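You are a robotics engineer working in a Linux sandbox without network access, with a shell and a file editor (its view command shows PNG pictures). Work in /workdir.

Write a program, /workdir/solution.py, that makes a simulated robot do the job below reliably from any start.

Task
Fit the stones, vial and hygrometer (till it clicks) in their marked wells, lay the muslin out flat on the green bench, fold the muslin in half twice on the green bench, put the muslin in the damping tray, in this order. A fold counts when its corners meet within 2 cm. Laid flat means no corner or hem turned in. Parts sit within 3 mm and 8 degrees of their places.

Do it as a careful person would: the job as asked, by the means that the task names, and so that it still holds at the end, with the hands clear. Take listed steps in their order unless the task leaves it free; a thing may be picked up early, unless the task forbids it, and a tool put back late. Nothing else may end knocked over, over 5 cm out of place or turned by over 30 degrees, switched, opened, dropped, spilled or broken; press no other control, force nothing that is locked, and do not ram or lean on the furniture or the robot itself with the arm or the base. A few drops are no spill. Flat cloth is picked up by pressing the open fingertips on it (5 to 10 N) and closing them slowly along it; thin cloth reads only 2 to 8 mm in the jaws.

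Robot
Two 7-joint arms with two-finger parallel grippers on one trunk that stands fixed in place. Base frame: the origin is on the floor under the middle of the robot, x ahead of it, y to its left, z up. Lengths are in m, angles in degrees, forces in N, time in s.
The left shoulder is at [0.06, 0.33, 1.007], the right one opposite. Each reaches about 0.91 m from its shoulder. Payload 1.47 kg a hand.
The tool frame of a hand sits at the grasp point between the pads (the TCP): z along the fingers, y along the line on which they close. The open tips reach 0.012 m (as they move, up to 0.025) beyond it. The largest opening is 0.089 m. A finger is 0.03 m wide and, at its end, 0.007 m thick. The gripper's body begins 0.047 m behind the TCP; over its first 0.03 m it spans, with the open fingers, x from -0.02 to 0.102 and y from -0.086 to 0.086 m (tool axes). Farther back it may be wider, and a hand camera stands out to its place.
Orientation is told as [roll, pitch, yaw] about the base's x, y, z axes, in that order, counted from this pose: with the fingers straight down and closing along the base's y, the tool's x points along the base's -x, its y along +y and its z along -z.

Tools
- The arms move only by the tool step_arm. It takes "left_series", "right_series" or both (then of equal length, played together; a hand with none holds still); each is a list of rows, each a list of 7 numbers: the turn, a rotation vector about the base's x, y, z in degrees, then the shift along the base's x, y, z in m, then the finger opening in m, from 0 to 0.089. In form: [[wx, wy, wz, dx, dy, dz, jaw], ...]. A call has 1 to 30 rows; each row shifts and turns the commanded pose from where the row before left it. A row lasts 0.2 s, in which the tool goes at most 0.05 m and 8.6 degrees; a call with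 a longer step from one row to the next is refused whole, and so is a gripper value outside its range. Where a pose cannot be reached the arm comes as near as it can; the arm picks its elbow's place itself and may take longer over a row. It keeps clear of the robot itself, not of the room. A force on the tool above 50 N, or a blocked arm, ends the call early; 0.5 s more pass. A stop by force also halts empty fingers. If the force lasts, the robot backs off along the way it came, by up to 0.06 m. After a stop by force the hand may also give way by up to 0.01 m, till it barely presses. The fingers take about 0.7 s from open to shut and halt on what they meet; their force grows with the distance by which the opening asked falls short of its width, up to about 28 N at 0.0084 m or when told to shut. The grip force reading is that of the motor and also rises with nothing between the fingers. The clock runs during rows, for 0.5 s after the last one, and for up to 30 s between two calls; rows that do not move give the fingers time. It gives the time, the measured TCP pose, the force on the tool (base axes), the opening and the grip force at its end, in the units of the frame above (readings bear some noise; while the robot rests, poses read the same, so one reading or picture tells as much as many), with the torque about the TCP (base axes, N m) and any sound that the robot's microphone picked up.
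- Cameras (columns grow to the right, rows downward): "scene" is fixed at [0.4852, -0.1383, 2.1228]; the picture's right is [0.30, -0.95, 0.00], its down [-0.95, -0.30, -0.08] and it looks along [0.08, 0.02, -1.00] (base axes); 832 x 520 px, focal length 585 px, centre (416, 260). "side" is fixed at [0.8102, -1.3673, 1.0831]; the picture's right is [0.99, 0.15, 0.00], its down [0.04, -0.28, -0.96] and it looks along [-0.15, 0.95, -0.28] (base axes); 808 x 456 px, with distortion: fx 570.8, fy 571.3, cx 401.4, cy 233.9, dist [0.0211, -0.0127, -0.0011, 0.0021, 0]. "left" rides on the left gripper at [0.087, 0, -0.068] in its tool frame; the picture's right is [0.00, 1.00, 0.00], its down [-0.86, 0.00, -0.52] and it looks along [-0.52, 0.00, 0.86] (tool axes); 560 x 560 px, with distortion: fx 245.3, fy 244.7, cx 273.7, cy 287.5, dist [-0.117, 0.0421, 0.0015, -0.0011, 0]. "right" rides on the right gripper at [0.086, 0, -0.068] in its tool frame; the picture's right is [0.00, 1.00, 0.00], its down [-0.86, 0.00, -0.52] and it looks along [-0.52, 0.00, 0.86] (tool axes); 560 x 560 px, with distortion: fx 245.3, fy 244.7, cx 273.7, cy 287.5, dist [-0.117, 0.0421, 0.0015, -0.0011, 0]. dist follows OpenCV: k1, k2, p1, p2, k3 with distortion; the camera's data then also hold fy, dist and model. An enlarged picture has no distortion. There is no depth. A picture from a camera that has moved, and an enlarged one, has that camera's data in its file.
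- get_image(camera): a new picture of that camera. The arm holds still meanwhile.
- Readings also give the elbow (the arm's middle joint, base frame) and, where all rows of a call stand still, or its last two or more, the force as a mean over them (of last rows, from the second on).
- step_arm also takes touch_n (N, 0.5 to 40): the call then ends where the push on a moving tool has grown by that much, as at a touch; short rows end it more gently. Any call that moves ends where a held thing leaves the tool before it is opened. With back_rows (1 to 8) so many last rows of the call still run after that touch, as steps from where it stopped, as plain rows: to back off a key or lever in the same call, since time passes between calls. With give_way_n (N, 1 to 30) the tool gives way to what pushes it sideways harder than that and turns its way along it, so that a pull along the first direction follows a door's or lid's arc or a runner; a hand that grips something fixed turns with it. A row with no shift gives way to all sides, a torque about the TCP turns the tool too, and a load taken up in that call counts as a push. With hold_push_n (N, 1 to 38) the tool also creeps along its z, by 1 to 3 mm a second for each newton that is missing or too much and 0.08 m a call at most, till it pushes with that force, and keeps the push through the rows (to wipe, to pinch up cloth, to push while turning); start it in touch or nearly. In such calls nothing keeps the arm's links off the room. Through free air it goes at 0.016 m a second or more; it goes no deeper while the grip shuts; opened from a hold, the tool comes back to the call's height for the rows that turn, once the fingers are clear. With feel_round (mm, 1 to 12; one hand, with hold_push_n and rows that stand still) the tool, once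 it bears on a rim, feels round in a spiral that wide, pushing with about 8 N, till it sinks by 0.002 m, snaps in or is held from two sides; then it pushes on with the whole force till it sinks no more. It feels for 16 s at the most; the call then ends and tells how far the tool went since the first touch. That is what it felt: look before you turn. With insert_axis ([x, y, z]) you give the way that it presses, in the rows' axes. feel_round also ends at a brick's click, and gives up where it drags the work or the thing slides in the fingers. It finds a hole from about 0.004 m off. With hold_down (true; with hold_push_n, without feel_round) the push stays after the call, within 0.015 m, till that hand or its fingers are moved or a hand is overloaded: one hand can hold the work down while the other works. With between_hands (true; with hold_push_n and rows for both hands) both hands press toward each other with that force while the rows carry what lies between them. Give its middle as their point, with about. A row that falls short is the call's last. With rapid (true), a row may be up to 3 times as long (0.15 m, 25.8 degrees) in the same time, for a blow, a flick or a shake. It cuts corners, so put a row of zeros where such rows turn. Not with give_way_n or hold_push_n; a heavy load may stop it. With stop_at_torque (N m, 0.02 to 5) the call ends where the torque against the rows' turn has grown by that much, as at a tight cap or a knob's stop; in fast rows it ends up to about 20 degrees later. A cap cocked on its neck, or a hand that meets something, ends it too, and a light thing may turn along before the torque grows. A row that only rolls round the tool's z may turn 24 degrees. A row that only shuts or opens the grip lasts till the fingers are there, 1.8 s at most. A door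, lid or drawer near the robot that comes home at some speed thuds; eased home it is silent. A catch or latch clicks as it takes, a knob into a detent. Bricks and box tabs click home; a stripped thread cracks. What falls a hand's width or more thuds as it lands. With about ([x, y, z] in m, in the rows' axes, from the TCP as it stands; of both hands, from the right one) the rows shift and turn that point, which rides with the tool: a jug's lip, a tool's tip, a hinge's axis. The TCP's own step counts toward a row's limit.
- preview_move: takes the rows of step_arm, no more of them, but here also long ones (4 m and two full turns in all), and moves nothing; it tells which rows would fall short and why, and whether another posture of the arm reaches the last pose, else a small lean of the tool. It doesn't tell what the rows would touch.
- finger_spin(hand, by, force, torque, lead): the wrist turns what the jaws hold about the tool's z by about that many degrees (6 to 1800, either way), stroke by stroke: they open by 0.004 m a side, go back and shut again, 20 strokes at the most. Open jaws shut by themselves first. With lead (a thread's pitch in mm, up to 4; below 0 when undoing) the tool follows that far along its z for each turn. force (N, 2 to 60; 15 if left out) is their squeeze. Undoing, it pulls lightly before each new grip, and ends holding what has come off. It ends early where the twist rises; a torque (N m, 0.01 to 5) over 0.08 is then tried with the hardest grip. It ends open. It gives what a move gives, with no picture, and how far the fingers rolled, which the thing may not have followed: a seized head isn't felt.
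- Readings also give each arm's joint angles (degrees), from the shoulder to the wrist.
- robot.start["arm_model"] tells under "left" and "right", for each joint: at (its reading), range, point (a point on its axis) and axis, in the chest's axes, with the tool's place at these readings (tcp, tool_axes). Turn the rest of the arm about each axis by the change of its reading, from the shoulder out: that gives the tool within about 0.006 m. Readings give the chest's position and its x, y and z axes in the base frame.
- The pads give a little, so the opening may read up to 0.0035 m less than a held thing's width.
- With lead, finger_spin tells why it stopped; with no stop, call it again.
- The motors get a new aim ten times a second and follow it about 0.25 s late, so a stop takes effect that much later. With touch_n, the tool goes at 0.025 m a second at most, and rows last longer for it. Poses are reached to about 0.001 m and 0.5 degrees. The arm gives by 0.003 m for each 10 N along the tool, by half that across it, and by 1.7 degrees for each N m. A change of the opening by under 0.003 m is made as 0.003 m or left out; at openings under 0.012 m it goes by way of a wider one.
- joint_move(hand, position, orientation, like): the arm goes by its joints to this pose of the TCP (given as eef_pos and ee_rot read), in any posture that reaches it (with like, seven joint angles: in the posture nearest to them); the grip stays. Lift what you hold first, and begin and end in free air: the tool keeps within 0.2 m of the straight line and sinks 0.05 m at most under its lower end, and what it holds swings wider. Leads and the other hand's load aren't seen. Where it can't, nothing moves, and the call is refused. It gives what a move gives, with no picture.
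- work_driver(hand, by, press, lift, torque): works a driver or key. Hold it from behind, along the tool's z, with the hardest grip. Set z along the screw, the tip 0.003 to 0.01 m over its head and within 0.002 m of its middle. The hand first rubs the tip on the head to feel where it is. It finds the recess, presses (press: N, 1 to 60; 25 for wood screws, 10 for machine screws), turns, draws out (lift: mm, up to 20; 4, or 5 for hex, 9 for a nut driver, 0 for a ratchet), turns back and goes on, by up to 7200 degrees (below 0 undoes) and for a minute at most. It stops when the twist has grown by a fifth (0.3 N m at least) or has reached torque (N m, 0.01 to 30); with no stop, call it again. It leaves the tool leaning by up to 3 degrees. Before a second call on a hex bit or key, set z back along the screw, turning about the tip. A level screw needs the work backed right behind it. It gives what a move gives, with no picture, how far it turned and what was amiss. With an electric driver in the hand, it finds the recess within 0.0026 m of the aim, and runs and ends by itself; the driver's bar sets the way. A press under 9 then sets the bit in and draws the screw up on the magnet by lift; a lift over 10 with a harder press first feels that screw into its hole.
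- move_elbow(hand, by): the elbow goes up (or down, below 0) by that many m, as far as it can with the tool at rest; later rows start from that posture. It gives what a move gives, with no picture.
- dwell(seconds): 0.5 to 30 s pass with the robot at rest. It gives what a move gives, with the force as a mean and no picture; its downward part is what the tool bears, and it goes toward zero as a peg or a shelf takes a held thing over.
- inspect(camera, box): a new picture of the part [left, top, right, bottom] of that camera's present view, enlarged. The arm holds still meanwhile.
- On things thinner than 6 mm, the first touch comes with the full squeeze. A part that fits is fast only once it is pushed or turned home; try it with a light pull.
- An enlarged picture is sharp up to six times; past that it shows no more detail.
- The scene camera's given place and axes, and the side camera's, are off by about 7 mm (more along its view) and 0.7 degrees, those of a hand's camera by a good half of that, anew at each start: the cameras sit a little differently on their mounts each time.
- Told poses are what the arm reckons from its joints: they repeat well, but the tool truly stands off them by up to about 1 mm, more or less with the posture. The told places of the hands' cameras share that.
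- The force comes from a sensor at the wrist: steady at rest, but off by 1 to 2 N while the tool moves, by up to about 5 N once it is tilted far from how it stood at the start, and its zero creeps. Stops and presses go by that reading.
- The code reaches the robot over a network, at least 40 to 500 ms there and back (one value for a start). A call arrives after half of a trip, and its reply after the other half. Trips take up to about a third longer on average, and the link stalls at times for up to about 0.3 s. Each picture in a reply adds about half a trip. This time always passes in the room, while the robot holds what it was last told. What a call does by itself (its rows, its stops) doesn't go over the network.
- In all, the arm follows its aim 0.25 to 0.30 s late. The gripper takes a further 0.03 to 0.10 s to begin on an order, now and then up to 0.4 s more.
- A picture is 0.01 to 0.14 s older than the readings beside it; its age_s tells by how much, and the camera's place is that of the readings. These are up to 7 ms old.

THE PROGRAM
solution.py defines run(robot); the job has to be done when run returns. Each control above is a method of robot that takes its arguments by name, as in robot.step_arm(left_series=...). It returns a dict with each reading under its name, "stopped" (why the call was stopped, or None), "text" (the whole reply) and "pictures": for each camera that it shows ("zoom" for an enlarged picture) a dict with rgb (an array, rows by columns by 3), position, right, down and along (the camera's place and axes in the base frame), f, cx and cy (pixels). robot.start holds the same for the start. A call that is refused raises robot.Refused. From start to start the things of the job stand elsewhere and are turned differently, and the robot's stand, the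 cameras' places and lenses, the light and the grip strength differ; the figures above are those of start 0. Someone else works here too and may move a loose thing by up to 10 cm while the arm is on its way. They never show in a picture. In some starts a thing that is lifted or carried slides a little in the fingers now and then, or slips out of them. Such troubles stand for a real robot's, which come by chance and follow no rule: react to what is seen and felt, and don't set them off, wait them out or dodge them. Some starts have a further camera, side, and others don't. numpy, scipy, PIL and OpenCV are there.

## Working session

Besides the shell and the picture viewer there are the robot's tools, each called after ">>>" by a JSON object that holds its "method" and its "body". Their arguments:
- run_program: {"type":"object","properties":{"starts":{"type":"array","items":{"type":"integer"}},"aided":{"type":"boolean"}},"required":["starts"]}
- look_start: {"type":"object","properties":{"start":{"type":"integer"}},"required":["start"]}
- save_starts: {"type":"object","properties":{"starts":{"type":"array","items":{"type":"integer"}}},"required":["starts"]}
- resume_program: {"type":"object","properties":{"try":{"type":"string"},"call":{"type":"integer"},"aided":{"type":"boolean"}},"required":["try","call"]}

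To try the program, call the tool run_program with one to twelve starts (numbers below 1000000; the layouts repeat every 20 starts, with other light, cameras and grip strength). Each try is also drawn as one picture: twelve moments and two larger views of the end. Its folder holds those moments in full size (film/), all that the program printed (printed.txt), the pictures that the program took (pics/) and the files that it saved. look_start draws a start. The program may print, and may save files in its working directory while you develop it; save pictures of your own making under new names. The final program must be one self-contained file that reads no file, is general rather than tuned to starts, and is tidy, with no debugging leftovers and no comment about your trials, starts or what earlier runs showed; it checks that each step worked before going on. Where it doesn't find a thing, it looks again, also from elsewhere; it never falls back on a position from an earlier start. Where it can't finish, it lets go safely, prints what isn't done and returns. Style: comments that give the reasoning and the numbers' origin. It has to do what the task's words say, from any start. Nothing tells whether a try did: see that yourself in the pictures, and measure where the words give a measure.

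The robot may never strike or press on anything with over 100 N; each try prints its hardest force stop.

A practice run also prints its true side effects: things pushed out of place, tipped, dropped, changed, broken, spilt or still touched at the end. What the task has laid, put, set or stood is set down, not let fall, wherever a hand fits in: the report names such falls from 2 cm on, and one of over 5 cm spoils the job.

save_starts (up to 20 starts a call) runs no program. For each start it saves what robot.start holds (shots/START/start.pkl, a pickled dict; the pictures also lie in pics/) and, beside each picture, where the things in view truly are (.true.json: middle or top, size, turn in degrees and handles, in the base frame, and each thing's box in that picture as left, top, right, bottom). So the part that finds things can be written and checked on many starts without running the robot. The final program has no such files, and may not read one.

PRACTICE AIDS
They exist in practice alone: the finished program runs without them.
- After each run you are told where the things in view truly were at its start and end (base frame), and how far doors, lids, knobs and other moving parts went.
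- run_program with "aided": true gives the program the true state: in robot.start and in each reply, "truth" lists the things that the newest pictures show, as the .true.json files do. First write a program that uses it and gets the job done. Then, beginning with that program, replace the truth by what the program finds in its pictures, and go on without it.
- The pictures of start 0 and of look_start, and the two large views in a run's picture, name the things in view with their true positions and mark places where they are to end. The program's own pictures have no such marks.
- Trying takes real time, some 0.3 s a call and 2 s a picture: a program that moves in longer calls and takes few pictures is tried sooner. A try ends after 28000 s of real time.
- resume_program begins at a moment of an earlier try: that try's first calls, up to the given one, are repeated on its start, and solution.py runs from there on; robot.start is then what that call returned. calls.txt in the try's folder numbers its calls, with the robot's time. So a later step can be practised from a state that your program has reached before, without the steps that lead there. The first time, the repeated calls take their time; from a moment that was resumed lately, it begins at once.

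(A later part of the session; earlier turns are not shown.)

```bash
cd /workdir; cat src/h_cloth.py
```

```text
# ---------------------------------------------------------------- handling the muslin

PARKED = {'left': Pose([0.40, 0.50, 1.0], 180, jaw=OPEN), 'right': Pose([0.40, -0.50, 1.0], 180, jaw=OPEN)}
LET_GO_Z = 0.762                # the shut fingertips are then 7 mm over the bench


class Pinch:
    """Both fingertips land on the cloth, `jaw` apart about `middle`, and raise a pleat as they
    close. With `draw`, the finger that `way` points to stands still and the other comes to it."""

    def __init__(self, hand, middle, way, jaw, draw=True, lean=(0, 0)):
        self.hand, self.middle, self.way, self.jaw = hand, np.array(middle, float), unit(way), jaw
        self.draw, self.lean, self.floor, self.yaw = draw, lean, BENCH_Z, None

    @property
    def pleat(self):
        return self.middle + self.draw * self.jaw / 2 * self.way

    def pose(self, above):
        """The fingertips so far above the cloth. The hand leans only about the line on which it
        closes, so that both tips come down together."""
        shoulder, across = SHOULDER[self.hand][:2], left_of(self.way)
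        farthest = max(self.middle, self.pleat, key=lambda xy: length(xy - shoulder))
        across = across if across @ (farthest - shoulder) > 0 else -across
        pose = leaned(self.hand, Pose([*farthest, 0.76 + above], self.yaw or 0, self.lean, self.jaw), across, most=30)
        z = pose.axes[:, 2]
        tips = at_height(self.middle, self.floor + 0.002 + above + 0.015 * length(z[:2]))
        return pose.but(p=tips - tip_length(self.jaw) * z)

    def way_now(self, pose):
        return toward(heading(self.way) + pose.yaw - self.yaw)


def apart(a, b):
    """Distance between two convex outlines (or lines) that don't cross."""
    return min(-depth_in(one, p) for one, two in ((a, b), (b, a)) for p in two)


def footprint(xy, yaw):
    """What a gripper and its camera cover, seen from above."""
    return xy + np.array([[0.04, -0.09], [0.04, 0.09], [-0.125, 0.09], [-0.125, -0.09]]) @ toward(np.array([yaw, yaw + 90]))


class Handler:
    """Sees, pinches, carries and lets go of the muslin. It is worked on between the tray and the
    bench's left edge, about the line y = middle."""

    def __init__(self, place):
        self.place, self.arms, self.eyes = place, place.arms, place.eyes
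        # Nearer than 0.30 m the arms would meet the trunk.
        self.near = max(place.bench[:, 0].min() + 0.04, 0.30)
        # The vial stands as high as the gripper's body comes down, which reaches 0.125 m out.
        self.vial = place.tray.well(3)
        low, high = max(place.tray.outline(0.04)[:, 1].max(), self.vial[1] + 0.115), place.bench[:, 1].max() - 0.02
        self.middle, self.room = min((low + high) / 2, max(0.1, low + 0.21)), high - low
        self.expected, self.doubted, self.misses, self.holding = None, None, 0, []
        print('band', round(low, 3), round(high, 3), 'middle', round(self.middle, 3), 'near', round(self.near, 3))  #DEV

    def risen(self, hand, z):
        now = self.arms.cmd[hand]
        return leaned(hand, now.but(z=max(now.z, z)))

    def travel(self, goals):
        """The hands rise and go to their goals. A hand without one makes room, unless it holds the cloth."""
        free = [hand for hand in HANDS if all(pinch.hand != hand for pinch in self.holding)]
        goals = {hand: goals.get(hand, [PARKED[hand]]) for hand in free}
        for _ in range(2):
            if not self.arms.go({hand: [self.risen(hand, 0.86)] + goals[hand] for hand in free}, step=0.048):
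                return True
            self.arms.go({hand: self.risen(hand, 1.0) for hand in free})
            for hand in free:
                self.arms.unwind(hand)
        return False

    def look_at(self, hand, xy):
        """Takes the camera 0.5 m above xy, but no farther out than the arm can hold it upright."""
        out = xy - SHOULDER[hand][:2]
        camera = at_height(SHOULDER[hand][:2] + unit(out) * np.clip(length(out), 0.42, 0.56), BENCH_Z + 0.5)
        self.travel({hand: [self.eyes.pose_to_see(hand, camera, at_height(xy, BENCH_Z))]})
        for each in HANDS:
            self.arms.unwind(each)

    def blob(self, view, plan):
        found = plan.outlines(cloth_mask(self.place, plan, view)[0])
        return found[0] if found and area(found[0]) > 0.004 else None

    def search(self):
        """Looks for the muslin in wide views, over one part of the bench after another."""
        plan = Map(self.place.bench.mean(0), 0.75, 0.003)
        for hand, x, y in (('left', 0.55, 0.25), ('right', 0.55, -0.05), ('left', 0.75, 0.1), ('right', 0.7, -0.4)):
            self.look_at(hand, np.array([x, y]))
            outline = self.blob(self.eyes.look(hand), plan)
            if outline is not None:
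                return outline.mean(0)
        raise Failed('the muslin was not found on the bench')

    def look(self):
        """The muslin, seen whole. The right camera is the better measured one."""
        for _ in range(5):
            xy = self.search() if self.expected is None else self.expected
            hand = 'left' if xy[1] > self.middle + 0.1 else 'right'
            self.look_at(hand, xy)
            # This part of the picture is free of the fingers.
            view = self.eyes.look(hand, [100, 10, 450, 360])
            outline = self.blob(view, Map(xy, 0.4, 0.001))
            self.expected = None if outline is None else (outline.min(0) + outline.max(0)) / 2
            if outline is not None and view.holds(view.pixel(at_height(outline, CLOTH_Z)), 6).all():
                sheet = Sheet(outline)
                report(self, view, sheet)  #DEV
                return sheet
            print('   look again')  #DEV
        raise Failed('the muslin could not be seen whole')

    def shift_seen(self, hand, sheet, xy, half):
        """How far the sheet lies off where it was seen, by a close look round xy; None if it has moved."""
        near, wide = Map(xy, half, 0.001), Map(xy, half + 0.02, 0.001)
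        mask, shown = cloth_mask(self.place, near, self.eyes.zoom(hand, at_height(xy, CLOTH_Z), 1.2 * half))
        seen, known = (np.where(m, 1, -1).astype(np.float32) for m in (mask, wide.region(sheet.outline)))
        agree = cv2.matchTemplate(known, seen * shown, cv2.TM_CCORR) / max(shown.sum(), 1)
        shifts = 0.02 - 0.001 * np.indices(agree.shape)[::-1].reshape(2, -1).T
        # Along a straight hem any shift fits; the smallest is taken.
        best = np.argmax(agree.ravel() - 2 * length(shifts))
        print('   shift', hand, (shifts[best] * 1e3).round(), agree.ravel()[best].round(2))  #DEV
        return shifts[best] if agree.ravel()[best] > 0.75 and length(shifts[best]) < 0.017 else None

    def arrange(self, pinches):
        """Chooses the yaws. Returns whether the hands reach and keep clear of the tray and each other."""
        for pinch in pinches:
            pinch.floor = self.place.tray.floor_at(pinch.middle)
            room = depth_in(self.place.tray.outline(), pinch.middle)
            if (spare_reach(pinch.hand, pinch.pose(0.06)) < 0.018 or length(pinch.middle - self.vial) < 0.11
                    or abs(room) < 0.035 or pinch.floor == STRIP_Z or pinch.middle[0] < 0.25):
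                return False
        if len(pinches) == 1:
            pinch, = pinches
            pinch.yaw = self.arms.wrist_yaw(pinch.hand, pinch.middle, heading(pinch.way) + 90,
                                            near=azimuth(pinch.hand, pinch.middle) + 180)
            return True
        left, right = pinches
        turn = wrap(90 - heading(left.pleat - right.pleat))
        if abs(turn) > 105 or apart(*(np.array([SHOULDER[p.hand][:2], p.pleat]) for p in pinches)) < 0.12:
            return False
        options = []
        for pinch, side in zip(pinches, (1, -1)):
            # The wrist has to hold the yaw here, and all along the way on which the cloth is laid.
            later = [azimuth(pinch.hand, [x, self.middle + side * y]) - turn for x in (0.3, 0.75) for y in (0.08, 0.2)]
            stops = [azimuth(pinch.hand, pinch.middle), *later]
            yaws = heading(pinch.way) + 90 + 180 * np.arange(-2, 4)
            options.append(yaws[(yaws > max(stops) + 10) & (yaws < min(stops) + 350)])

        def room(yaws):
            return min(apart(footprint(left.pleat, yaws[0]), footprint(right.pleat, yaws[1])), 0.1)

        yaws = max(itertools.product(*options), key=lambda y: room(y) - 1e-5 * sum(abs(np.array(y) - 180)), default=None)
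        if yaws is None or room(yaws) < 0.025:
            return False
        left.yaw, right.yaw = yaws
        return True

    def land(self, pinches, sheet, half=0.06, press=True):
        """Sets the fingertips on the cloth, or just over it. Returns False if it isn't where it was seen."""
        arms = self.arms
        if not self.travel({p.hand: [p.pose(0.14).but(jaw=OPEN), p.pose(0.06).but(jaw=OPEN)] for p in pinches}):
            return False
        for pinch in pinches if sheet else []:
            shift = self.shift_seen(pinch.hand, sheet, pinch.middle, half)
            if shift is not None:
                pinch.middle += shift
            elif self.doubted is None or length(self.doubted - sheet.centre) > 0.01:
                # A tall heap looks different from near by. If it is seen here again, it has not moved.
                self.doubted = sheet.centre
                return False
        arms.go({p.hand: [p.pose(0.04), p.pose(0.012)] for p in pinches}, step=0.02)
        return not press or all(arms.touch_down(p.hand, p.pose(-0.01).z) for p in pinches)

    def pinch(self, pinches, sheet, least=0.0013, half=0.06, press=True):
        """Pinches and lifts by 3 cm. Returns whether all hold; if not, all that is held is let go.
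        A ridge that already stands is taken 12 mm up, for a fingertip that grazed the flat cloth
        would drag one side in."""
        arms, more = self.arms, self.misses % 3
        for pinch in pinches:
            # After a miss the fingers take in more cloth, farther from its edge.
            pinch.jaw += 0.01 * more
            pinch.middle += 0.009 * more * pinch.draw * pinch.way
        if not self.land(pinches, sheet, half, press):
            self.let_go(smooth=True)
            return False
        paths = {}
        for pinch in pinches:
            pose, drawn = arms.cmd[pinch.hand], pinch.pleat - pinch.middle
            jaws = [pinch.jaw] * 3 + [*np.linspace(pinch.jaw, 0.014, 7)[1:], 0, 0]
            paths[pinch.hand] = [pose.but(jaw=jaw, xy=pose.xy + (1 - jaw / pinch.jaw) * drawn) for jaw in jaws]
        arms.play(paths, **({'hold_push_n': 8 + more} if press else {}))
        arms.go({p.hand: arms.cmd[p.hand].but(z=arms.cmd[p.hand].z + 0.03) for p in pinches})
        print('   widths', [arms.width(p.hand) for p in pinches], [p.middle.round(3).tolist() for p in pinches], [round(p.yaw) for p in pinches])  #DEV
        held = all(arms.width(p.hand) > least for p in pinches)
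        self.misses, self.holding = 0 if held else self.misses + 1, self.holding + pinches
        if not held:
            self.let_go(smooth=True)
        return held

    def carry(self, stations, **options):
        """Moves through the stations (a pose for each hand). If the cloth slips from a hand or an
        arm is stopped, what is still held is set down in the middle. Returns whether all went well."""
        arms, pinches = self.arms, self.holding
        stopped = arms.go({p.hand: [leaned(p.hand, each[p.hand]) for each in stations] for p in pinches}, **options)
        if not stopped and all(arms.width(p.hand) > 0.0005 for p in pinches):
            return True
        print('   LOST', stopped, [arms.width(p.hand) for p in pinches])  #DEV
        middle = np.mean([arms.cmd[p.hand].xy for p in pinches], 0)
        over = {p.hand: arms.cmd[p.hand].but(xy=arms.cmd[p.hand].xy - middle + [0.5, self.middle], lean=(0, 0),
                                             z=max(arms.cmd[p.hand].z, 1.0)) for p in pinches}
        arms.go({hand: [arms.cmd[hand].but(z=pose.z), leaned(hand, pose), leaned(hand, pose.but(z=0.78))]
                 for hand, pose in over.items()}, step=0.03)
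        self.let_go()
        self.expected = None
        return False

    def let_go(self, smooth=False, then=None):
        """Opens as the pinch closed, backward. To smooth, the fingertips press meanwhile and so
        spread the pleat, whose crease would stay otherwise; `then` is a last stroke for each hand."""
        arms, paths, pinches, self.holding = self.arms, {}, self.holding, []
        if not pinches:
            return
        for pinch in pinches:
            if smooth:
                arms.touch_down(pinch.hand, pinch.floor + 0.015, force=2.5)
            pose = arms.cmd[pinch.hand]
            back = -pinch.way_now(pose) * pinch.draw / 2
            path = [pose] * (2 if smooth else 0) + [pose.but(jaw=jaw, xy=pose.xy + jaw * back)
                                          for jaw in np.linspace(0.014, pinch.jaw + 0.004, 6)]
            if then:
                path += [path[-1].but(xy=path[-1].xy + part * then[pinch.hand]) for part in np.linspace(0.2, 1, 5)]
            paths[pinch.hand] = path
        arms.play(paths, **({'hold_push_n': 4} if smooth else {}))
        arms.go({p.hand: self.risen(p.hand, 0.82) for p in pinches}, step=0.02)
```

```bash
cd /workdir; cat src/i_flatten.py
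```

```text
# ---------------------------------------------------------------- laying the muslin out

ROUNDS = 70
ROUNDS = 26  #DEV


def hem_pinch(hand, sheet, corner, way, inward, deeper=0.0):
    """Along the hem that runs from the corner that way, the fingers' edge flush with it and the outer
    pad 8 mm from the other hem. This pleat can be spread flat again, and tucks no hem under."""
    way = unit(way)
    inward = left_of(way) * np.sign(cross(way, inward))
    along, across = (sheet.outline - corner) @ way, (sheet.outline - corner) @ inward
    hem = np.median(np.r_[0, across[(abs(along - 0.033) < 0.02) & (abs(across) < 0.04)]]) + deeper
    side = np.median(np.r_[0, along[(abs(across - hem - 0.016) < 0.008) & (abs(along) < 0.06)]])
    return Pinch(hand, corner + (side + 0.029) * way + (hem + 0.013) * inward, way, 0.042)


def hem_pinches(sheet, left, right, deeper=0.0):
    return [hem_pinch('left', sheet, left, right - left, sheet.centre - left, deeper),
            hem_pinch('right', sheet, right, left - right, sheet.centre - right, deeper)]


def tip_pinch(hand, sheet, tip, partner):
    """A clean corner is taken by the hem that leads toward the partner, any other tip along its middle."""
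    if tip.score > 0.45:
        return hem_pinch(hand, sheet, tip.p, *sorted(tip.hems, key=lambda hem: hem @ (tip.p - partner)))
    return Pinch(hand, tip.p + 0.043 * tip.inward, tip.inward, 0.05)


class Flattener:
    """Hung from two points and dragged onto the bench, the muslin shows its true corners at the
    trailing end. Once two neighbouring corners are held, it comes down flat."""

    def __init__(self, handler):
        self.handler, self.arms, self.random = handler, handler.arms, np.random.default_rng(0)
        self.remember(np.zeros(2), [])

    def remember(self, ahead, ends, turned_over=False):
        """The way of the last drag, and the tips that were held: their places and how they were trusted."""
        self.ahead, self.ends, self.turned_over = ahead, ends, turned_over
        self.wiped, self.pressed = [], False

    def earlier(self, tip):
        return [trust for xy, trust in self.ends if length(xy - tip.p) < 0.09]

    def trust(self, sheet, tip):
        """How likely the tip is a true corner: by its shape, and because it was held as one or hung lowest."""
        lowest = self.ahead.any() and ((tip.p - sheet.outline) @ self.ahead).max() < 0.02 and tip.angle < 130
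        return tip.score + (1 - tip.score) * max(0.5 * lowest, 0.6 * max(self.earlier(tip), default=0))

    def drag_out(self, sheet, merit):
        """One hand lifts the muslin clear by the tip of most merit that it reaches, and drags it out
        aslant, into reach of both hands."""
        handler, arms = self.handler, self.arms
        tips = sorted(sheet.corners, key=merit, reverse=True)
        options = [(tip_pinch(hand, sheet, tip, sheet.centre), tip.score) for hand in HANDS for tip in tips]
        options += [(Pinch(hand, sheet.outline.mean(0), way, 0.04), 0) for hand in HANDS for way in np.eye(2)]
        pinch, trust = next((option for option in options if handler.arrange([option[0]])), (None, 0))
        if pinch is None:
            raise Failed('the muslin is out of reach')
        if not handler.pinch([pinch], sheet):
            return
        hand, held = pinch.hand, arms.cmd[pinch.hand]
        side = 1 if hand == 'left' else -1
        first = np.array([handler.near + 0.09, handler.middle - side * 0.17])
        last = np.array([handler.near + 0.34, handler.middle + side * 0.19])
        yaw = np.clip(held.yaw, azimuth(hand, last) + 60, azimuth(hand, last) + 300)
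        top, end = Pose([*first, 1.22], yaw), Pose([*last, LET_GO_Z + 0.003], yaw)
        # Out of the tray it goes straight up, so as not to sweep over the vial.
        lifted = held.but(z=1.15 if pinch.floor == BAY_Z else 0.88)
        self.remember(np.zeros(2), [])
        if handler.carry([{hand: lifted}, {hand: top}], rest=2) and handler.carry([{hand: end}], step=0.035):
            handler.let_go(smooth=pinch.draw and trust > 0.45)
            handler.expected = (first + last) / 2
            self.remember(unit(last - first), [(last, trust)])
        note('one')  #DEV

    def lay(self, pinches, sheet, trusts, on_hem, turn_over=False):
        """Hangs the muslin from both hands, draws it taut and lays it down."""
        handler, arms = self.handler, self.arms
        if not handler.pinch(pinches, sheet):
            return
        held = {hand: arms.cmd[hand] for hand in HANDS}
        line = held['left'].xy - held['right'].xy
        upper_face_stays = 1 if cross(line, sheet.outline.mean(0) - held['right'].xy) > 0 else -1
        ahead = np.array([-upper_face_stays if turn_over else upper_face_stays, 0.0])
        turn = wrap(90 - heading(line))

        def station(xy, z, span, part=1.0):
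            half = toward(heading(line) + part * turn) * span / 2
            return {hand: leaned(hand, Pose([*(xy + side * half), z], held[hand].yaw + part * turn), way=(1, 0))
                    for hand, side in zip(HANDS, (1, -1))}

        taken, here, slack = held['right'].xy + line / 2, np.array([0.5, handler.middle]), length(line) - 0.012
        self.remember(np.zeros(2), [])
        rising = [station(taken + part * (here - taken), 0.85 + 0.28 * part, slack, part) for part in (0.33, 0.67, 1)]
        if not handler.carry([{hand: held[hand].but(z=0.85) for hand in HANDS}] + rising):
            return
        arms.go(station(here, 1.13, max(slack, min(0.42, handler.room - 0.04))), step=0.005, touch_n=2.5)
        span = length(arms.cmd['left'].xy - arms.cmd['right'].xy) - 0.006
        print('   span', round(span, 3), [arms.width(h) for h in HANDS])  #DEV
        # Held by a hem, the muslin hangs by its other side; the pleats take 0.1 m of the held one.
        touch = BENCH_Z - 0.004 + SIDES[int(span + 0.1 < SIDES.mean())] - 0.03 * turn_over
        # The lower hem meets the bench on a shallow slope, so that it trails and no corner buckles
        # under. The way is 0.43 m long, so that its end drags the whole cloth straight.
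        start = np.array([0.30 if ahead[0] > 0 else max(handler.near, 0.33) + 0.43, handler.middle])
        way = [(0, touch + 0.012), (0.13, touch - 0.018), (0.37, 0.80), (0.42, 0.778), (0.43, LET_GO_Z + 0.012 * turn_over)]
        if (handler.carry([station(start, 1.13, span)], rest=2)
                and handler.carry([station(start + x * ahead, z, span) for x, z in way], step=0.03)):
            ends = [(arms.cmd[hand].xy + [0, side * 0.04], trust) for hand, side, trust in zip(HANDS, (1, -1), trusts)]
            strokes = {hand: 0.01 * ahead + [0, side * 0.015] for hand, side in zip(HANDS, (1, -1))}
            handler.let_go(smooth=on_hem and not turn_over, then=strokes if on_hem and not turn_over else None)
            handler.expected = start + 0.25 * ahead
            self.remember(ahead, ends, turn_over)
        note('flip' if turn_over else 'quart' if on_hem and abs(turn) > 60 else 'hem' if on_hem else 'rough', '>' if ahead[0] > 0 else '<')  #DEV

    def lay_by_tips(self, sheet):
        """Lays the muslin by the two tips most likely to be neighbouring corners, if the hands reach any."""
        options = []
        for a, b in itertools.permutations(sheet.corners, 2):
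            distance, way = length(b.p - a.p), unit(b.p - a.p)
            if distance < 0.2 or way[1] > 0.25:
                continue
            inward = left_of(way) * np.sign(cross(way, sheet.centre - a.p))
            on_hem = (sheet.open > 0.55 and 0.27 < distance < 0.37
                      and min(a.inward @ unit(inward + way), b.inward @ unit(inward - way)) > 0.88)
            trusts = [self.trust(sheet, a), self.trust(sheet, b)]
            # Tips farther apart than a side is long are the ends of a diagonal, and would give a triangle.
            # The same two tips as before would give the same shape.
            score = (sum(trusts) + 2 * np.prod(trusts) * np.exp(-((distance - 0.33) / 0.04) ** 2) + 0.4 * on_hem
                     - (distance > 0.365) - bool(self.earlier(a) and self.earlier(b))
                     + min(distance, 0.3) - 0.2 * way[1] + self.random.normal(0, 0.05))
            pinches = (hem_pinches(sheet, a.p, b.p) if on_hem
                       else [tip_pinch('left', sheet, a, b.p), tip_pinch('right', sheet, b, a.p)])
            options.append((score, pinches, trusts, on_hem))
        for _, pinches, trusts, on_hem in sorted(options, key=lambda option: -option[0]):
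            if self.handler.arrange(pinches):
                print('   trusts', np.round(trusts, 2))  #DEV
                self.lay(pinches, sheet, trusts, on_hem)
                return True
        return False

    def trailing_first(self, sheet):
        """The indices of the frame's corners, in the order of the last drag."""
        return np.argsort(sheet.frame @ (self.ahead if self.ahead.any() else [1, 0]))

    def lay_by_hem(self, sheet, mends):
        """Lays the nearly flat muslin anew. What is turned in at the hem that hangs lowest falls half
        open, and comes down flat if it was on top. If it was underneath, the muslin has to be turned
        over; that leaves the held hem folded back, so the other one is held next."""
        order = self.trailing_first(sheet)
        trailing, leading, beside = order[:2], order[2:], np.argsort(sheet.frame[:, 1])[:2]
        near, right, far, left = middles_of(sheet)
        depth, width = length(far - near), length(left - right)
        short = depth + width < SIDES.sum() - 0.012
        plans = [(trailing, False), (leading, False)]
        if not self.turned_over:
            if sheet.turned_in[trailing].any() or short and not sheet.turned_in.any() and mends % 2:
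                plans.insert(0, (leading, True))
            # A side hem hangs lowest only after a quarter turn.
            if short and width < min(depth + 0.015, 0.345) and mends - self.quartered > 2:
                plans.insert(0, (beside, False))
        for ends, turn_over in plans:
            corners = sorted(sheet.frame[ends], key=lambda p: -p[0] if ends is beside else -p[1])
            pinches = hem_pinches(sheet, *corners, deeper=0.03 * turn_over)
            if self.handler.arrange(pinches):
                self.quartered = mends if ends is beside else self.quartered
                self.lay(pinches, sheet, [1, 1], True, turn_over)
                return True
            print('   NOHEM', ends is beside, turn_over)  #DEV
        return False

    def stroke(self, sheet, start, inward, moves):
        """Sets the inner fingertip down at `start` and presses through the moves: how far that finger
        has come outward, the opening, and the tilt in degrees. Tilted below 0 the hand bears on the
        inner fingertip alone, above 0 on the outer one. Returns the hand, if it has done so."""
        handler, arms = self.handler, self.arms
        _, first_jaw, first_tilt = moves[0]
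        for hand in HANDS if start[1] > handler.middle - 0.05 else HANDS[::-1]:
            pinch = Pinch(hand, start - first_jaw / 2 * inward, inward, first_jaw, lean=first_tilt * inward)
            if handler.arrange([pinch]):
                if not handler.land([pinch], sheet, half=0.08):
                    return None
                pose = arms.cmd[hand]
                arms.play({hand: [pose] + [pose.but(jaw=jaw, xy=pose.xy - (slid + (jaw - first_jaw) / 2) * inward,
                                                    lean=pose.lean + (tilt - first_tilt) * inward)
                                           for slid, jaw, tilt in moves]}, hold_push_n=8)
                arms.go({hand: handler.risen(hand, 0.86)}, step=0.025)
                return hand
        return None

    def wipe(self, sheet, index, press=False):
        """One fingertip holds the cloth down while the other skims outward over a corner and opens
        what is folded onto it. To press, the hand rocks onto the outer fingertip every 8 mm, which
        drives out the ripples."""
        corner = sheet.frame[index]
        hems = np.array([unit(sheet.frame[k] - corner) for k in (index - 1, index - 3)])
        tip = sheet.outline[np.argmin(length(sheet.outline - corner))]
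        inward = unit(hems.sum(0) if press else np.maximum(hems @ (tip - corner), 0.001) @ hems)
        self.wiped.append((corner, sheet.gaps[index]))
        moves = [(0, jaw, tilt) for jaw in (0, *np.linspace(0.012, 0.08, 10))
                 for tilt in ((-1, 2, 2, -1, -1) if press and 0.04 < jaw < 0.07 else (-1,))]
        note('P' if press else 'w', '%s%s' % ('nf'[int(corner[0] > sheet.centre[0])], 'rl'[int(corner[1] > sheet.centre[1])]))  #DEV
        return self.stroke(sheet, corner + 0.012 * hems.sum(0) + 0.058 * inward, inward, moves)

    def see_tip(self, hand, corner, inward):
        """Two close pictures from 0.09 m apart give the place and height of the corner's tip. Also
        returns how blunt it is: the area of its last 8 mm, as a multiple of a right angle's."""
        arms, plan, seen = self.arms, Map(corner, 0.06, 0.0005), []
        pose = arms.cmd[hand].but(xy=corner + 0.03 * inward, z=0.86, lean=(0, 0), jaw=OPEN)
        for aside in (0, 0.09):
            arms.go({hand: leaned(hand, pose.but(xy=pose.xy + aside * toward(pose.yaw)))})
            view = self.handler.eyes.zoom(hand, at_height(corner, CLOTH_Z), 0.07)
            cloth = plan.places[cloth_mask(self.handler.place, plan, view)[0]]
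            if not len(cloth):
                return corner, 0.0, np.inf
            depth = cloth @ inward - np.min(cloth @ inward)
            tip = cloth[depth < 0.001].mean(0)
            seen.append((tip, (view.at[:2] - tip) / (view.at[2] - CLOTH_Z), np.sum(depth < 0.008) * (plan.cell / 0.008) ** 2))
        (first, slope, blunt), (second, slope_2, blunt_2) = seen
        height = (second - first) @ (slope - slope_2) / length(slope - slope_2) ** 2
        print('   tip h%.0f blunt %.2f %.2f' % (height * 1e3, blunt, blunt_2), true_tip(self.handler, corner, second + height * slope_2))  #DEV
        return second + height * slope_2, height, max(blunt, blunt_2)

    def bend_back(self, sheet, index, span):
        """A crease that curls a corner up yields only if it is bent the other way. So the outer
        fingertip smooths the corner down and holds its last 5 mm, while the inner one comes to
        `span` from it, pushes up a pleat between them and draws it flat again."""
        corner, wide = sheet.frame[index], 0.052
        inward = unit(sheet.centre - corner)
        held = [(wide, 2), (wide, 5), (wide, 8), *((jaw, 8) for jaw in np.linspace(wide, span, 4)), (span, 4), (span, 0)]
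        held += [(jaw, 0) for jaw in (span, (span + 0.012) / 2, 0.012, 0, 0, 0.014, (span + 0.014) / 2, span)]
        moves = [(0, jaw, -2) for jaw in np.linspace(0.024, wide, 5)] + [(wide - jaw, jaw, tilt) for jaw, tilt in held]
        note('T')  #DEV
        return self.stroke(sheet, corner + (wide + 0.005) * inward, inward, moves)

    def touch_up(self, sheet):
        """Wipes over the worst corner that looks drawn in, as long as that helps."""
        for index in np.argsort(-sheet.gaps - sheet.turned_in):
            corner, gap = sheet.frame[index], sheet.gaps[index]
            in_vain = any(length(p - corner) < 0.1 and before < gap + 0.003 for p, before in self.wiped)
            if (gap > 0.008 or sheet.turned_in[index]) and not in_vain and self.wipe(sheet, index):
                return True
        return False

    def unfold(self, tail):
        """A folded muslin opens only if it is lifted by a true corner; these lie toward `tail`."""
        sheet = self.handler.look()
        self.remember(np.zeros(2), [])
        if sheet.open < 0.6:
            self.drag_out(sheet, lambda tip: tip.p @ tail)

    def run(self, rounds):
        """Works till the muslin lies flat, and returns it as seen then."""
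        best, stalls, mends, self.quartered = 0.0, 0, 0, -2
        for _ in rounds:
            sheet = self.handler.look()
            if sheet.flat and self.pressed:
                return sheet
            if sheet.flat:
                for index in range(4):
                    self.wipe(sheet, index, press=True)
                self.pressed = True
                continue
            nearly = sheet.open > 0.92 and max(sheet.gaps.max(), sheet.shortfall) < 0.038 and sheet.dent < 0.016
            if nearly and self.touch_up(sheet):
                continue
            hem_trails = self.turned_over and sheet.open > 0.55
            if hem_trails and not self.wiped:
                # What lay underneath is on top now, and is wiped open before the fingers clamp it.
                for index in self.trailing_first(sheet)[:2]:
                    self.wipe(sheet, index)
                continue
            if (sheet.open > 0.8 or hem_trails) and self.lay_by_hem(sheet, mends):
                best, stalls, mends = 0.0, 0, mends + 1
                continue
            stalls = 0 if sheet.open > best + 0.04 else stalls + 1
            best = max(best, sheet.open)
            if stalls >= 3 or not self.lay_by_tips(sheet):
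                # Where laying gains nothing, one hand shakes the folds up anew.
                self.drag_out(sheet, lambda tip: self.trust(sheet, tip) + self.random.normal(0, 0.15))
                best, stalls = 0.0, 0
        raise Failed('the muslin would not lie flat')
```

```bash
cd /workdir; cat src/j_fold.py; cat src/k_run.py
```

```text
# ---------------------------------------------------------------- folding the muslin

class Folder:
    """The muslin is pinched at both ends of its middle line and lifted, so that the halves hang side
    by side with their corners together, and is then laid down doubled. No corner is touched."""

    def __init__(self, handler):
        self.handler, self.arms, self.place = handler, handler.arms, handler.place
        self.slack, self.tail = 0.0125, toward(45)        # tail: the side on which the true corners lie
        self.slack = 0.03  #DEV

    def drape(self, turn, end, ahead, way, over):
        """Lifts the held cloth to the height `over`, turns it and takes it along `ahead` to `end`.
        The way's stations are (distance from the end, height, backward lean of the fingers)."""
        held = {p.hand: self.arms.cmd[p.hand].but(lean=p.lean) for p in self.handler.holding}
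        middle, start = np.mean([pose.xy for pose in held.values()], 0), end - way[0][0] * ahead

        def station(xy, z, angle=turn, lean=0):
            rotation = toward(np.array([angle, angle + 90]))
            return {hand: Pose([*(xy + (pose.xy - middle) @ rotation), z], pose.yaw + angle, pose.lean @ rotation - lean * ahead)
                    for hand, pose in held.items()}

        parts = np.linspace(0, 1, 2 + int(abs(turn) / 15))
        aloft = [station(middle + part * (start - middle), over, part * turn) for part in parts]
        return (self.handler.carry(aloft + [station(start, way[0][1])], step=0.03, turn=6, rest=4)
                and self.handler.carry([station(end - back * ahead, z, lean=lean) for back, z, lean in way[1:]], step=0.025))

    def lay_doubled(self, hanging):
        """Lays the hanging halves down toward the robot. Their hems meet the bench on a slope of 1 in 6,
        so that they trail and no corner buckles under. At the end the fingers lean back by 25 degrees,
        for the fold to fall onto its side. Returns the folded sheet as seen then, or None."""
        handler, cmd, touch = self.handler, self.arms.cmd, BENCH_Z + hanging
        end, ahead = np.array([handler.near + 0.09, handler.middle]), np.array([-1.0, 0])
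        way = [(0.33, touch + 0.01, 0), (0.15, touch - 0.02, 0), (0.035, BENCH_Z + 0.05, 25), (0, BENCH_Z + 0.034, 25)]
        if not self.drape(wrap(90 - heading(cmd['left'].xy - cmd['right'].xy)), end, ahead, way, touch + 0.045):
            return None
        for pinch in handler.holding:
            # The finger that lies on the fold is the one to move.
            pinch.draw, pinch.way = True, pinch.way * np.sign(pinch.way_now(cmd[pinch.hand]) @ ahead)
        handler.let_go()
        handler.expected = end - hanging / 2 * ahead
        return handler.look()

    def take_sheet(self, sheet):
        """Pinches the middles of the side hems. Returns the length that will hang, or None."""
        near, right, far, left = middles_of(sheet)
        line = unit(left - right)
        pinches = [Pinch(hand, xy, left_of(line), 0.045, draw=False)
                   for hand, xy in zip(HANDS, (left - 0.018 * line, right + 0.018 * line))]
        if self.handler.arrange(pinches) and self.handler.pinch(pinches, sheet):
            return length(far - near) / 2

    def take_strip(self, strip):
        """On two loose layers the fingers may slide the top one alone. So the right hand first lifts
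        the folded edge, which raises a ridge in both, and the left hand takes that ridge's open end.
        The hands lean apart, to make room for the right one's camera."""
        near, right, far, left = middles_of(strip)
        line = unit(far - near)
        first = Pinch('right', near + 0.015 * line, left_of(line), 0.045, draw=False, lean=20 * line)
        second = Pinch('left', far - 0.028 * line, left_of(line), 0.06, draw=False, lean=-15 * line)
        planned = first.middle.copy()
        if not (self.handler.arrange([first]) and self.handler.arrange([second])):
            return None
        first.yaw = second.yaw = 180 + heading(line)
        if self.handler.pinch([first], strip, half=0.12):
            pose = self.arms.cmd['right']
            self.handler.carry([{'right': pose.but(xy=pose.xy - 0.035 * line)}], step=0.01)
            second.middle += first.middle - planned - 0.035 * line
            if self.handler.pinch([second], None, press=False):
                return length(left - right) / 2

    def halved(self, sheet, size):
        """Whether the sheet is the rectangle of this size, give or take the 5 mm by which a fold
        bulges. Layers that miss each other by 2 cm make it 7 mm wider still, or leave a corner
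        of its frame empty; a layer that is turned under or rumpled makes it smaller or uneven."""
        excess = sheet.size.T - np.sort(size)
        print('   excess', (excess * 1e3).round().tolist(), 'slack', self.slack)  #DEV
        return max(abs(excess).max(), sheet.gaps.max(), 1.5 * sheet.dent) < self.slack

    def fold(self, sheet, take):
        """Returns the folded sheet, or None. A missed pinch is tried again while the sheet keeps its shape."""
        for _ in range(3):
            hanging = take(sheet)
            if hanging:
                return self.lay_doubled(hanging)
            before, sheet = sheet, self.handler.look()
            if abs(sheet.size - before.size).max() > 0.01:
                return None
        return None

    def fold_twice(self, sheet):
        """Returns the muslin folded in four, or None if a fold didn't come out true."""
        near, right, far, left = middles_of(sheet)
        depth, width = SIDES if length(left - right) > length(far - near) else SIDES[::-1]
        self.tail = toward(45)
        note('fold1')  #DEV
        strip = self.fold(sheet, self.take_sheet)
        if strip is None or not self.halved(strip, [depth / 2, width]):
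            return None
        note('fold2')  #DEV
        packet = self.fold(strip, self.take_strip)
        return packet if packet is not None and self.halved(packet, SIDES / 2) else None

    def way_to_bay(self, start, back):
        """Places for the hand, in along the bay's diagonal that comes from the far left, and the way
        in which the packet trails at each. It follows like a trailer 0.17 m long. Of many curves the
        one is taken that brings it in straightest, never pushes it and keeps it off the vial."""
        tray = self.place.tray
        bay, vial = tray.xy(BAY_MIDDLE), tray.well(3)
        ahead = max(SQUARE @ tray.frame / 2 ** 0.5, key=lambda diagonal: diagonal @ toward(-120))

        def curve(run_up, *asides):
            # The packet's middle trails the pinch by 0.08 m, and its corners lie 0.12 m from there.
            posts = [start, *(bay + np.c_[[-run_up, -0.1, 0.02, 0.08], [*asides, 0]] @ [ahead, left_of(ahead)])]
            places = np.vstack([np.linspace(a, b, 11)[1:] for a, b in zip(posts, posts[1:])])
            moves, backs = np.diff(places, axis=0, prepend=[start]), [back]
            for move in moves:
                backs.append(unit(0.17 * backs[-1] - move))
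            pushed = np.max(np.sum(moves * backs[:-1], 1) / length(moves))
            backs = np.array(backs[1:])
            to_vial = vial - places - 0.07 * backs
            clear = np.min(abs(np.sum(to_vial * backs, 1)) + abs(cross(to_vial, backs))) - 0.122 - 0.02
            inside = min(0.68 - length(places - SHOULDER['right'][:2]).max(), depth_in(self.place.bench, posts[1]) - 0.08)
            # Turning is best done on the bench, before the packet bears on the rim.
            swerve = abs(cross(backs[20:], backs[19:-1])).sum()
            cost = (abs(cross(backs[-1], ahead)) + 0.2 * swerve + 0.2 * length(moves).sum()
                    + 2 * max(pushed - 0.1, 0) - 30 * min(clear, 0) - 10 * min(inside, 0))
            return cost, places, backs

        wide = np.linspace(-0.12, 0.12, 9)
        curves = itertools.starmap(curve, itertools.product((0.37, 0.3, 0.22), wide, wide * 2 / 3, wide[2:7] / 3))
        return min(curves, key=lambda found: found[0])[1:]

    def stow(self, packet):
        """Takes the packet by its nose, the corner where the folds meet, and tows it over the bench and
        the rim into the bay. If it hung free, its layers would fan out."""
        handler, arms = self.handler, self.arms
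        self.place.see_tray()
        for _ in range(3):
            nose, _, tail, _ = np.roll(packet.frame, -np.argmin(packet.frame.sum(1)), 0)
            back = unit(tail - nose)
            # The outer finger lands on the bench, 3 mm lower than the inner one, and so gathers all layers.
            pinch = Pinch('right', nose + 0.02 * back, back, 0.05, lean=4 * back)
            if not handler.arrange([pinch]):
                return False
            pinch.yaw = heading(back) + 90
            if handler.pinch([pinch], packet, 0.0022):
                break
            packet = handler.look()
        else:
            return False
        pose = arms.cmd['right']
        places, backs = self.way_to_bay(pose.xy, back)
        # The fingertips go 0.06 m over the bench, and sink once the nose has crossed the rim.
        heights = BENCH_Z + tip_length(0) + np.interp(length(places - places[-1]), [0, 0.05, 0.18], [0.022, 0.04, 0.06])
        stations = [{'right': Pose([*xy, z], pose.yaw + wrap(heading(trail) - heading(back)))}
                    for xy, z, trail in zip(places, heights, backs)]
        if not handler.carry([{'right': pose.but(z=heights[0])}] + stations, step=0.016):
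            return False
        pinch.floor, self.tail = BAY_Z, backs[-1]
        handler.let_go(smooth=True)
        note('tray')  #DEV
        self.place.see_tray()
        handler.expected = self.place.tray.xy(BAY_MIDDLE)
        packet = handler.look()
        bay = self.place.tray.xy(BAY_MIDDLE + BAY_HALF * SQUARE)
        print('   inside', round(min(depth_in(bay, p) for p in packet.outline), 3))  #DEV
        return min(depth_in(bay, p) for p in packet.outline) > -0.012 and self.halved(packet, SIDES / 2)


# ---------------------------------------------------------------- the job

STEPS = ('fit the stones, the vial and the hygrometer', 'lay the muslin out flat', 'fold it twice', 'put it in the tray')


def withdraw(arms):
    """Sets down whatever a hand still holds, and takes both hands up, clear of the work."""
    for hand in HANDS:
        if arms.width(hand) > arms.cmd[hand].jaw + 0.001:
            arms.touch_down(hand, BENCH_Z + tip_length(0), step=0.01)
            arms.go({hand: arms.cmd[hand].but(jaw=min(arms.width(hand) + 0.02, OPEN))}, rest=2)
    arms.go({hand: leaned(hand, pose.but(z=max(pose.z, 0.95))) for hand, pose in arms.cmd.items()})


def run(robot):
    place, done = Workplace(robot), 0
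    try:
        place.survey()
        place.calibrate()
        print('layout', layout(place))  #DEV
        Fitter(place).run()
        place.see_tray()
        handler = Handler(place)
        flattener, folder, rounds = Flattener(handler), Folder(handler), iter(range(ROUNDS))
        while True:
            done = 1
            sheet = flattener.run(rounds)
            done = 2
            packet = folder.fold_twice(sheet)
            done = 3
            if packet is not None and folder.stow(packet):
                break
            # A fold that has not come out true, or has not stayed so, is made anew from the flat muslin.
            done = 1
            flattener.unfold(folder.tail)
    except (Failed, robot.Refused) as reason:
        print(f'Stopped: {reason}. Not done: {"; ".join(STEPS[done:])}.')
    except Exception: import traceback; print(traceback.format_exc())  #DEV
    withdraw(place.arms)
```

```bash
cd /workdir; cat src/g_sheet.py; cat dev/log.py dev/report.py; cat dev/y_common.py; cat buildx.sh dev/last.sh dev/lg.sh
```

```text
# ---------------------------------------------------------------- seeing the muslin

SIDES = np.array([0.331, 0.353])        # the muslin's two sides
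CLOTH_Z = BENCH_Z + 0.002


def evenly(outline, step=0.001):
    """The outline, smoothed, running anticlockwise, with a point each millimetre."""
    line = ndimage.gaussian_filter1d(outline, 1.2, axis=0, mode='wrap')
    if np.sum(cross(line, np.roll(line, -1, 0))) < 0:
        line = line[::-1]
    line = np.vstack([line, line[:1]])
    way = np.r_[0, np.cumsum(length(np.diff(line, axis=0)))]
    return np.stack([np.interp(np.arange(0, way[-1], step), way, values) for values in line.T], -1)


def cloth_mask(place, plan, view):
    """Where the view shows the muslin, and where it could. The muslin looks 0.25 warmer than the
    bench. So do the floor and the parts, which are left out, and the tray, which is 0.14 less yellow."""
    tray = place.tray
    z = CLOTH_Z + 0.01 * (tray.floor_at(plan.places.mean((0, 1))) == BAY_Z)
    warm, yellow, shown = plan.tints(view, z, 1.2, shade=1.3)
    shown &= ndimage.binary_erosion(plan.region(place.bench), iterations=int(0.006 / plan.cell))
    shown &= ~plan.region(tray.xy([0, WELL_V] + [0.135, 0.052] * SQUARE))
    mask = (shown & (warm > 0.12) & ((yellow > 0) | ~plan.region(tray.outline(0.03)))).astype(np.uint8)
    return cv2.morphologyEx(mask, cv2.MORPH_OPEN, np.ones((3, 3), np.uint8)) > 0, shown


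class Corner:
    """A tip of the muslin's outline. `hems` point from it along the outline, backward and forward.
    The score is 1 for a sharp right angle between long straight hems, and less for a fold's end."""

    def __init__(self, outline, index):
        self.index, self.p, count = index, outline[index], len(outline)
        self.hems, middles, straight = [], [], []
        for way in (-1, 1):
            near = outline[(index + way * np.arange(4, 32)) % count]
            middles.append(near.mean(0))
            hem = np.linalg.svd(near - middles[-1])[2][0]
            self.hems.append(hem * np.sign(hem @ (middles[-1] - self.p)))
            runs = (outline[(index + way * np.arange(3, k)) % count] for k in range(20, 90, 10))
            straight.append(sum(abs(cross(r - r[0], unit(r[-1] - r[0]))).max() < 0.0015 + 4e-5 * len(r) for r in runs))
        back, forth = self.hems
        self.angle = np.degrees(np.arccos(np.clip(back @ forth, -1, 1)))
        apex = middles[0] + back * cross(middles[1] - middles[0], forth) / (cross(back, forth) + 1e-9)
        self.blunt = length(outline[(index + np.arange(-8, 9)) % count] - apex).min()
        self.score = (np.exp(-((self.angle - 90) / 18) ** 2 - (max(self.blunt - 0.002, 0) / 0.003) ** 2)
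                      * (0.45 + 0.55 * min(straight) / 7))
        self.inward = unit(outline[(index + np.arange(-45, 46)) % count].mean(0) - self.p)


def corners_of(outline):
    """The places where the outline turns left by more than 22 degrees within 14 mm."""
    before, after = outline - np.roll(outline, 14, 0), np.roll(outline, -14, 0) - outline
    turn = np.degrees(np.arctan2(cross(before, after), np.sum(before * after, 1)))
    peaks = (turn == ndimage.maximum_filter1d(turn, 41, mode='wrap')) & (turn > 22)
    return [Corner(outline, index) for index in np.flatnonzero(peaks)]


def frame_of(outline):
    """The four points, anticlockwise, where the straight lines through the outline's sides meet."""
    box = cv2.boxPoints(cv2.minAreaRect(outline.astype(np.float32))).astype(float)
    box = box if cross(box[1] - box[0], box[2] - box[1]) > 0 else box[::-1]
    lines = []
    for start, end, opposite in zip(box, np.roll(box, -1, 0), np.roll(box, 1, 0)):
        way = unit(end - start)
        along, inward = (outline - start) @ way, (outline - start) @ left_of(way)
        side = (abs(along / length(end - start) - 0.5) < 0.36) & (inward < length(opposite - start) / 2)
        if side.sum() < 10:
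            return box
        slope, offset = np.polyfit(along[side], inward[side], 1)
        lines.append((start + offset * left_of(way), way + slope * left_of(way)))
    return np.array([p + u * cross(q - p, v) / cross(u, v) for (p, u), (q, v) in zip(lines[-1:] + lines, lines)])


class Sheet:
    """The muslin as seen from above. `open` is the share of its area that shows. Of its frame,
    `gaps` tell how far the cloth stays short of each corner, `skews` how far its tip there is off
    a right angle, `dent` how far a side strays from its line, and `size` the lengths of the two
    short and the two long sides."""

    def __init__(self, outline):
        self.outline = evenly(outline)
        self.open = area(self.outline) / SIDES.prod()
        self.corners, self.frame = corners_of(self.outline), frame_of(self.outline)
        self.centre = (self.outline.min(0) + self.outline.max(0)) / 2
        self.gaps = np.array([max(-depth_in(self.outline, p), 0) for p in self.frame])
        self.skews = np.array([min((abs(c.angle - 90) for c in self.corners if length(c.p - p) < 0.03), default=90)
                               for p in self.frame])
        self.dent = max((abs(depth_in(self.frame, p)) for p in self.outline[::3]
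                         if length(self.frame - p).min() > 0.04), default=1.0)
        sides = length(np.roll(self.frame, -1, 0) - self.frame)
        self.size = np.array(sorted((sides[0::2], sides[1::2]), key=sum))

    @property
    def shortfall(self):
        return (SIDES - self.size.T).max()

    @property
    def turned_in(self):
        """For each corner: even the smallest tip that can be tucked in blunts it by over 20 degrees."""
        return (self.gaps > 0.012) | (self.skews > 19)

    @property
    def flat(self):
        """Ripples take up to 13 mm off a side; a hem that is turned in takes more."""
        return not self.turned_in.any() and self.dent <= 0.01 and self.shortfall <= 0.0135


def middles_of(sheet):
    """The middles of the sheet's near, right, far and left side."""
    middles = (sheet.frame + np.roll(sheet.frame, -1, 0)) / 2
    return np.roll(middles, -np.argmin(middles[:, 0]), 0)
import pickle, builtins
_LOG = open('log.txt', 'w')
def print(*a, **k):
    builtins.print(*a, file=_LOG, flush=True)
def keep(name, obj):
    pickle.dump(obj, open(name + '.pkl', 'wb'))

PLANS, NOTES = [], []
def note(*a):
    NOTES.append(''.join(a))
def report(handler, v, sheet, z=None):
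    T = [t for t in handler.eyes.truth or [] if t['name'] == 'muslin']; t = T[0] if T else {}
    tag = ' '.join(NOTES); NOTES.clear(); z = z or CLOTH_Z
    plan = Map(sheet.centre, 0.24, 0.001); im = plan.draw(v, z)[0]
    C = np.array(t.get('own_corners', np.zeros((0, 3))))
    for p in C: cv2.circle(im, tuple(map(int, plan.cells(v.cast(p, z)))), 3, (0, 0, 255), -1)
    im = np.ascontiguousarray(im[::-1])
    for c in sheet.corners:
        if c.score > 0.1:
            u = plan.cells(c.p).astype(int); cv2.putText(im, '%.1f' % c.score, (int(u[0]) - 12, int(480 - u[1]) - 6), 0, 0.6, (255, 0, 0), 2)
    cv2.putText(im, '%s a%.2f' % (tag, sheet.open), (5, 26), 0, 0.9, (255, 255, 0), 2)
    PLANS.append(cv2.resize(im, (375, 375), interpolation=cv2.INTER_AREA))
    S = PLANS + [PLANS[0] * 0] * (-len(PLANS) % 4)
    cv2.imwrite('plans.png', np.vstack([np.hstack(S[i:i + 4]) for i in range(0, len(S), 4)])[..., ::-1])
    mm = lambda a: (np.asarray(a) * 1e3).round().astype(int).tolist()
    order = np.argsort((np.arctan2(*(sheet.frame - sheet.centre).T[::-1]) + np.pi))
    pairs = mm(sorted(length(a - b) for a, b in itertools.combinations(C, 2))) if len(C) else ''
    print('LOOK', len(PLANS), tag, 't%.0f' % handler.arms.reply['time'], 'a%.2f' % sheet.open, t.get('lies_open'), 'size', mm(sheet.size.ravel()), 'gaps', mm(sheet.gaps[order]), 'skew', np.round(sheet.skews[order]).astype(int).tolist(), 'dent', mm(sheet.dent), 'z', mm(C[:, 2].max() - 0.73) if len(C) else '', 'true', pairs)
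    pic = dict(v.picture); pic.pop('rgb')
    keep('look%d' % len(PLANS), dict(view=v.__dict__ | dict(tool=v.tool.__dict__, picture=pic), truth=t, outline=sheet.outline, tag=tag))

LAYOUTS = np.array([[0.473, -0.455], [0.417, -0.452], [0.374, -0.443], [0.383, -0.423], [0.398, -0.531], [0.411, -0.387], [0.469, -0.233], [0.39, -0.42], [0.374, -0.465], [0.467, -0.307], [0.421, -0.522], [0.342, -0.477], [0.431, -0.475], [0.435, -0.273], [0.369, -0.479], [0.499, -0.283], [0.413, -0.336], [0.5, -0.389], [0.449, -0.397], [0.474, -0.303]])
def layout(place): return int(np.argmin(length(LAYOUTS - place.tray.centre)))

def true_tip(handler, corner, seen):
    T = [t for t in handler.eyes.truth or [] if t['name'] == 'muslin' and 'own_corners' in t]
    if not T: return ''
    C = np.array(T[0]['own_corners']); q = C[np.argmin(length(C[:, :2] - corner))]
    return 'true z%.0f in%.0f err %s' % (1e3 * (q[2] - 0.73), 1e3 * (q[:2] - corner) @ unit(C[:, :2].mean(0) - corner), (1e3 * (seen - q[:2])).round())

def corners(place, tag):
    t = truth_of(place, cams=('right', 'left', 'scene'))
    C = np.array(t['own_corners']); mm = lambda a: (np.asarray(a) * 1e3).round().astype(int).tolist()
    print('TRUE', tag, mm(C), 'sides', mm(length(C - np.roll(C, -1, 0))), 'top', t.get('top_z'), [place.arms.width(h) for h in HANDS])

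VIEWS = []
def snap(place, cam, tag, box=None):
    robot = place.arms.robot
    r = robot.get_image(camera=cam) if box is None else robot.inspect(camera=cam, box=box)
    im = cv2.resize(r['pictures'][cam if box is None else 'zoom']['rgb'], (375, 375), interpolation=cv2.INTER_AREA)
    cv2.putText(im, tag, (3, 20), 0, 0.7, (255, 255, 0), 2); VIEWS.append(im)
    S = VIEWS + [im * 0] * (-len(VIEWS) % 4)
    cv2.imwrite('views.png', np.vstack([np.hstack(S[i:i + 4]) for i in range(0, len(S), 4)])[..., ::-1])

def resumed(robot):
    place = quick_setup(robot); handler = Handler(place)
    handler.expected = np.array(truth_of(place)['centre'][:2])
    return place, handler

def finish(place, handler, folder, packet):
    print('stow', folder.stow(packet)); note('tray')
    handler.look_at('right', place.tray.centre)
    v = place.eyes.zoom('right', at_height(place.tray.centre, BAY_Z), 0.24)
    report(handler, v, Sheet(evenly(evenly(place.tray.xy(BAY_MIDDLE + BAY_HALF * SQUARE).repeat(20, 0)))), BAY_Z)

def rel(place, tag):
    """true corners in mm from their mean"""
    t = truth_of(place, cams=('right', 'left', 'scene')); C = np.array(t['own_corners'])
    print('REL', tag, ((C - [*C[:, :2].mean(0), 0.73]) * 1e3).round().astype(int).tolist(), 'spread', round(1e3 * max(length(a - b) for a in C for b in C)), [place.arms.width(h) for h in HANDS])

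def watch_folds(place, handler):
    carry, pinch, let_go = handler.carry, handler.pinch, handler.let_go
    def wrap_(f, tag):
        def g(*a, **o):
            r = f(*a, **o); rel(place, tag); return r
        return g
    handler.carry, handler.pinch, handler.let_go = wrap_(carry, 'carried'), wrap_(pinch, 'pinched'), wrap_(let_go, 'let go')
#!/bin/sh
cat dev/log.py src/[a-j]_*.py dev/report.py dev/x_common.py dev/y_common.py $1 > solution.py; python -m py_compile solution.py
#!/bin/sh
# shows the log of the last run and stacks its views and plans in v/m.png
d=$(ls -d runs/* | tail -1); echo $d; grep -v "^fingers\|^band\|shift " $d/log.txt | cut -c1-${1:-200}
python -c "
import cv2,numpy as np
I=[cv2.imread('$d/'+n) for n in ('views.png','plans.png')]
cv2.imwrite('v/m.png',np.vstack([i for i in I if i is not None]))" 2>/dev/null
#!/bin/sh
for d in runs/$1; do echo "== $d"; grep -E "^LOOK|excess|inside|LOST|STOP|Stopped|Error|NOHEM" $d/log.txt | sed 's/LOOK //; s/ size / s/; s/ gaps / g/; s/ skew / k/; s/, /,/g; s/ dent / d/; s/ z / z/; s/ true / T/' | awk '{ if ($0 ~ /a0\.[0-5]/ && $0 !~ /fold|tray/) { sub(/ s\[.*/, ""); printf "%s | ", $0 } else print }' | cut -c1-${2:-260}; done
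```

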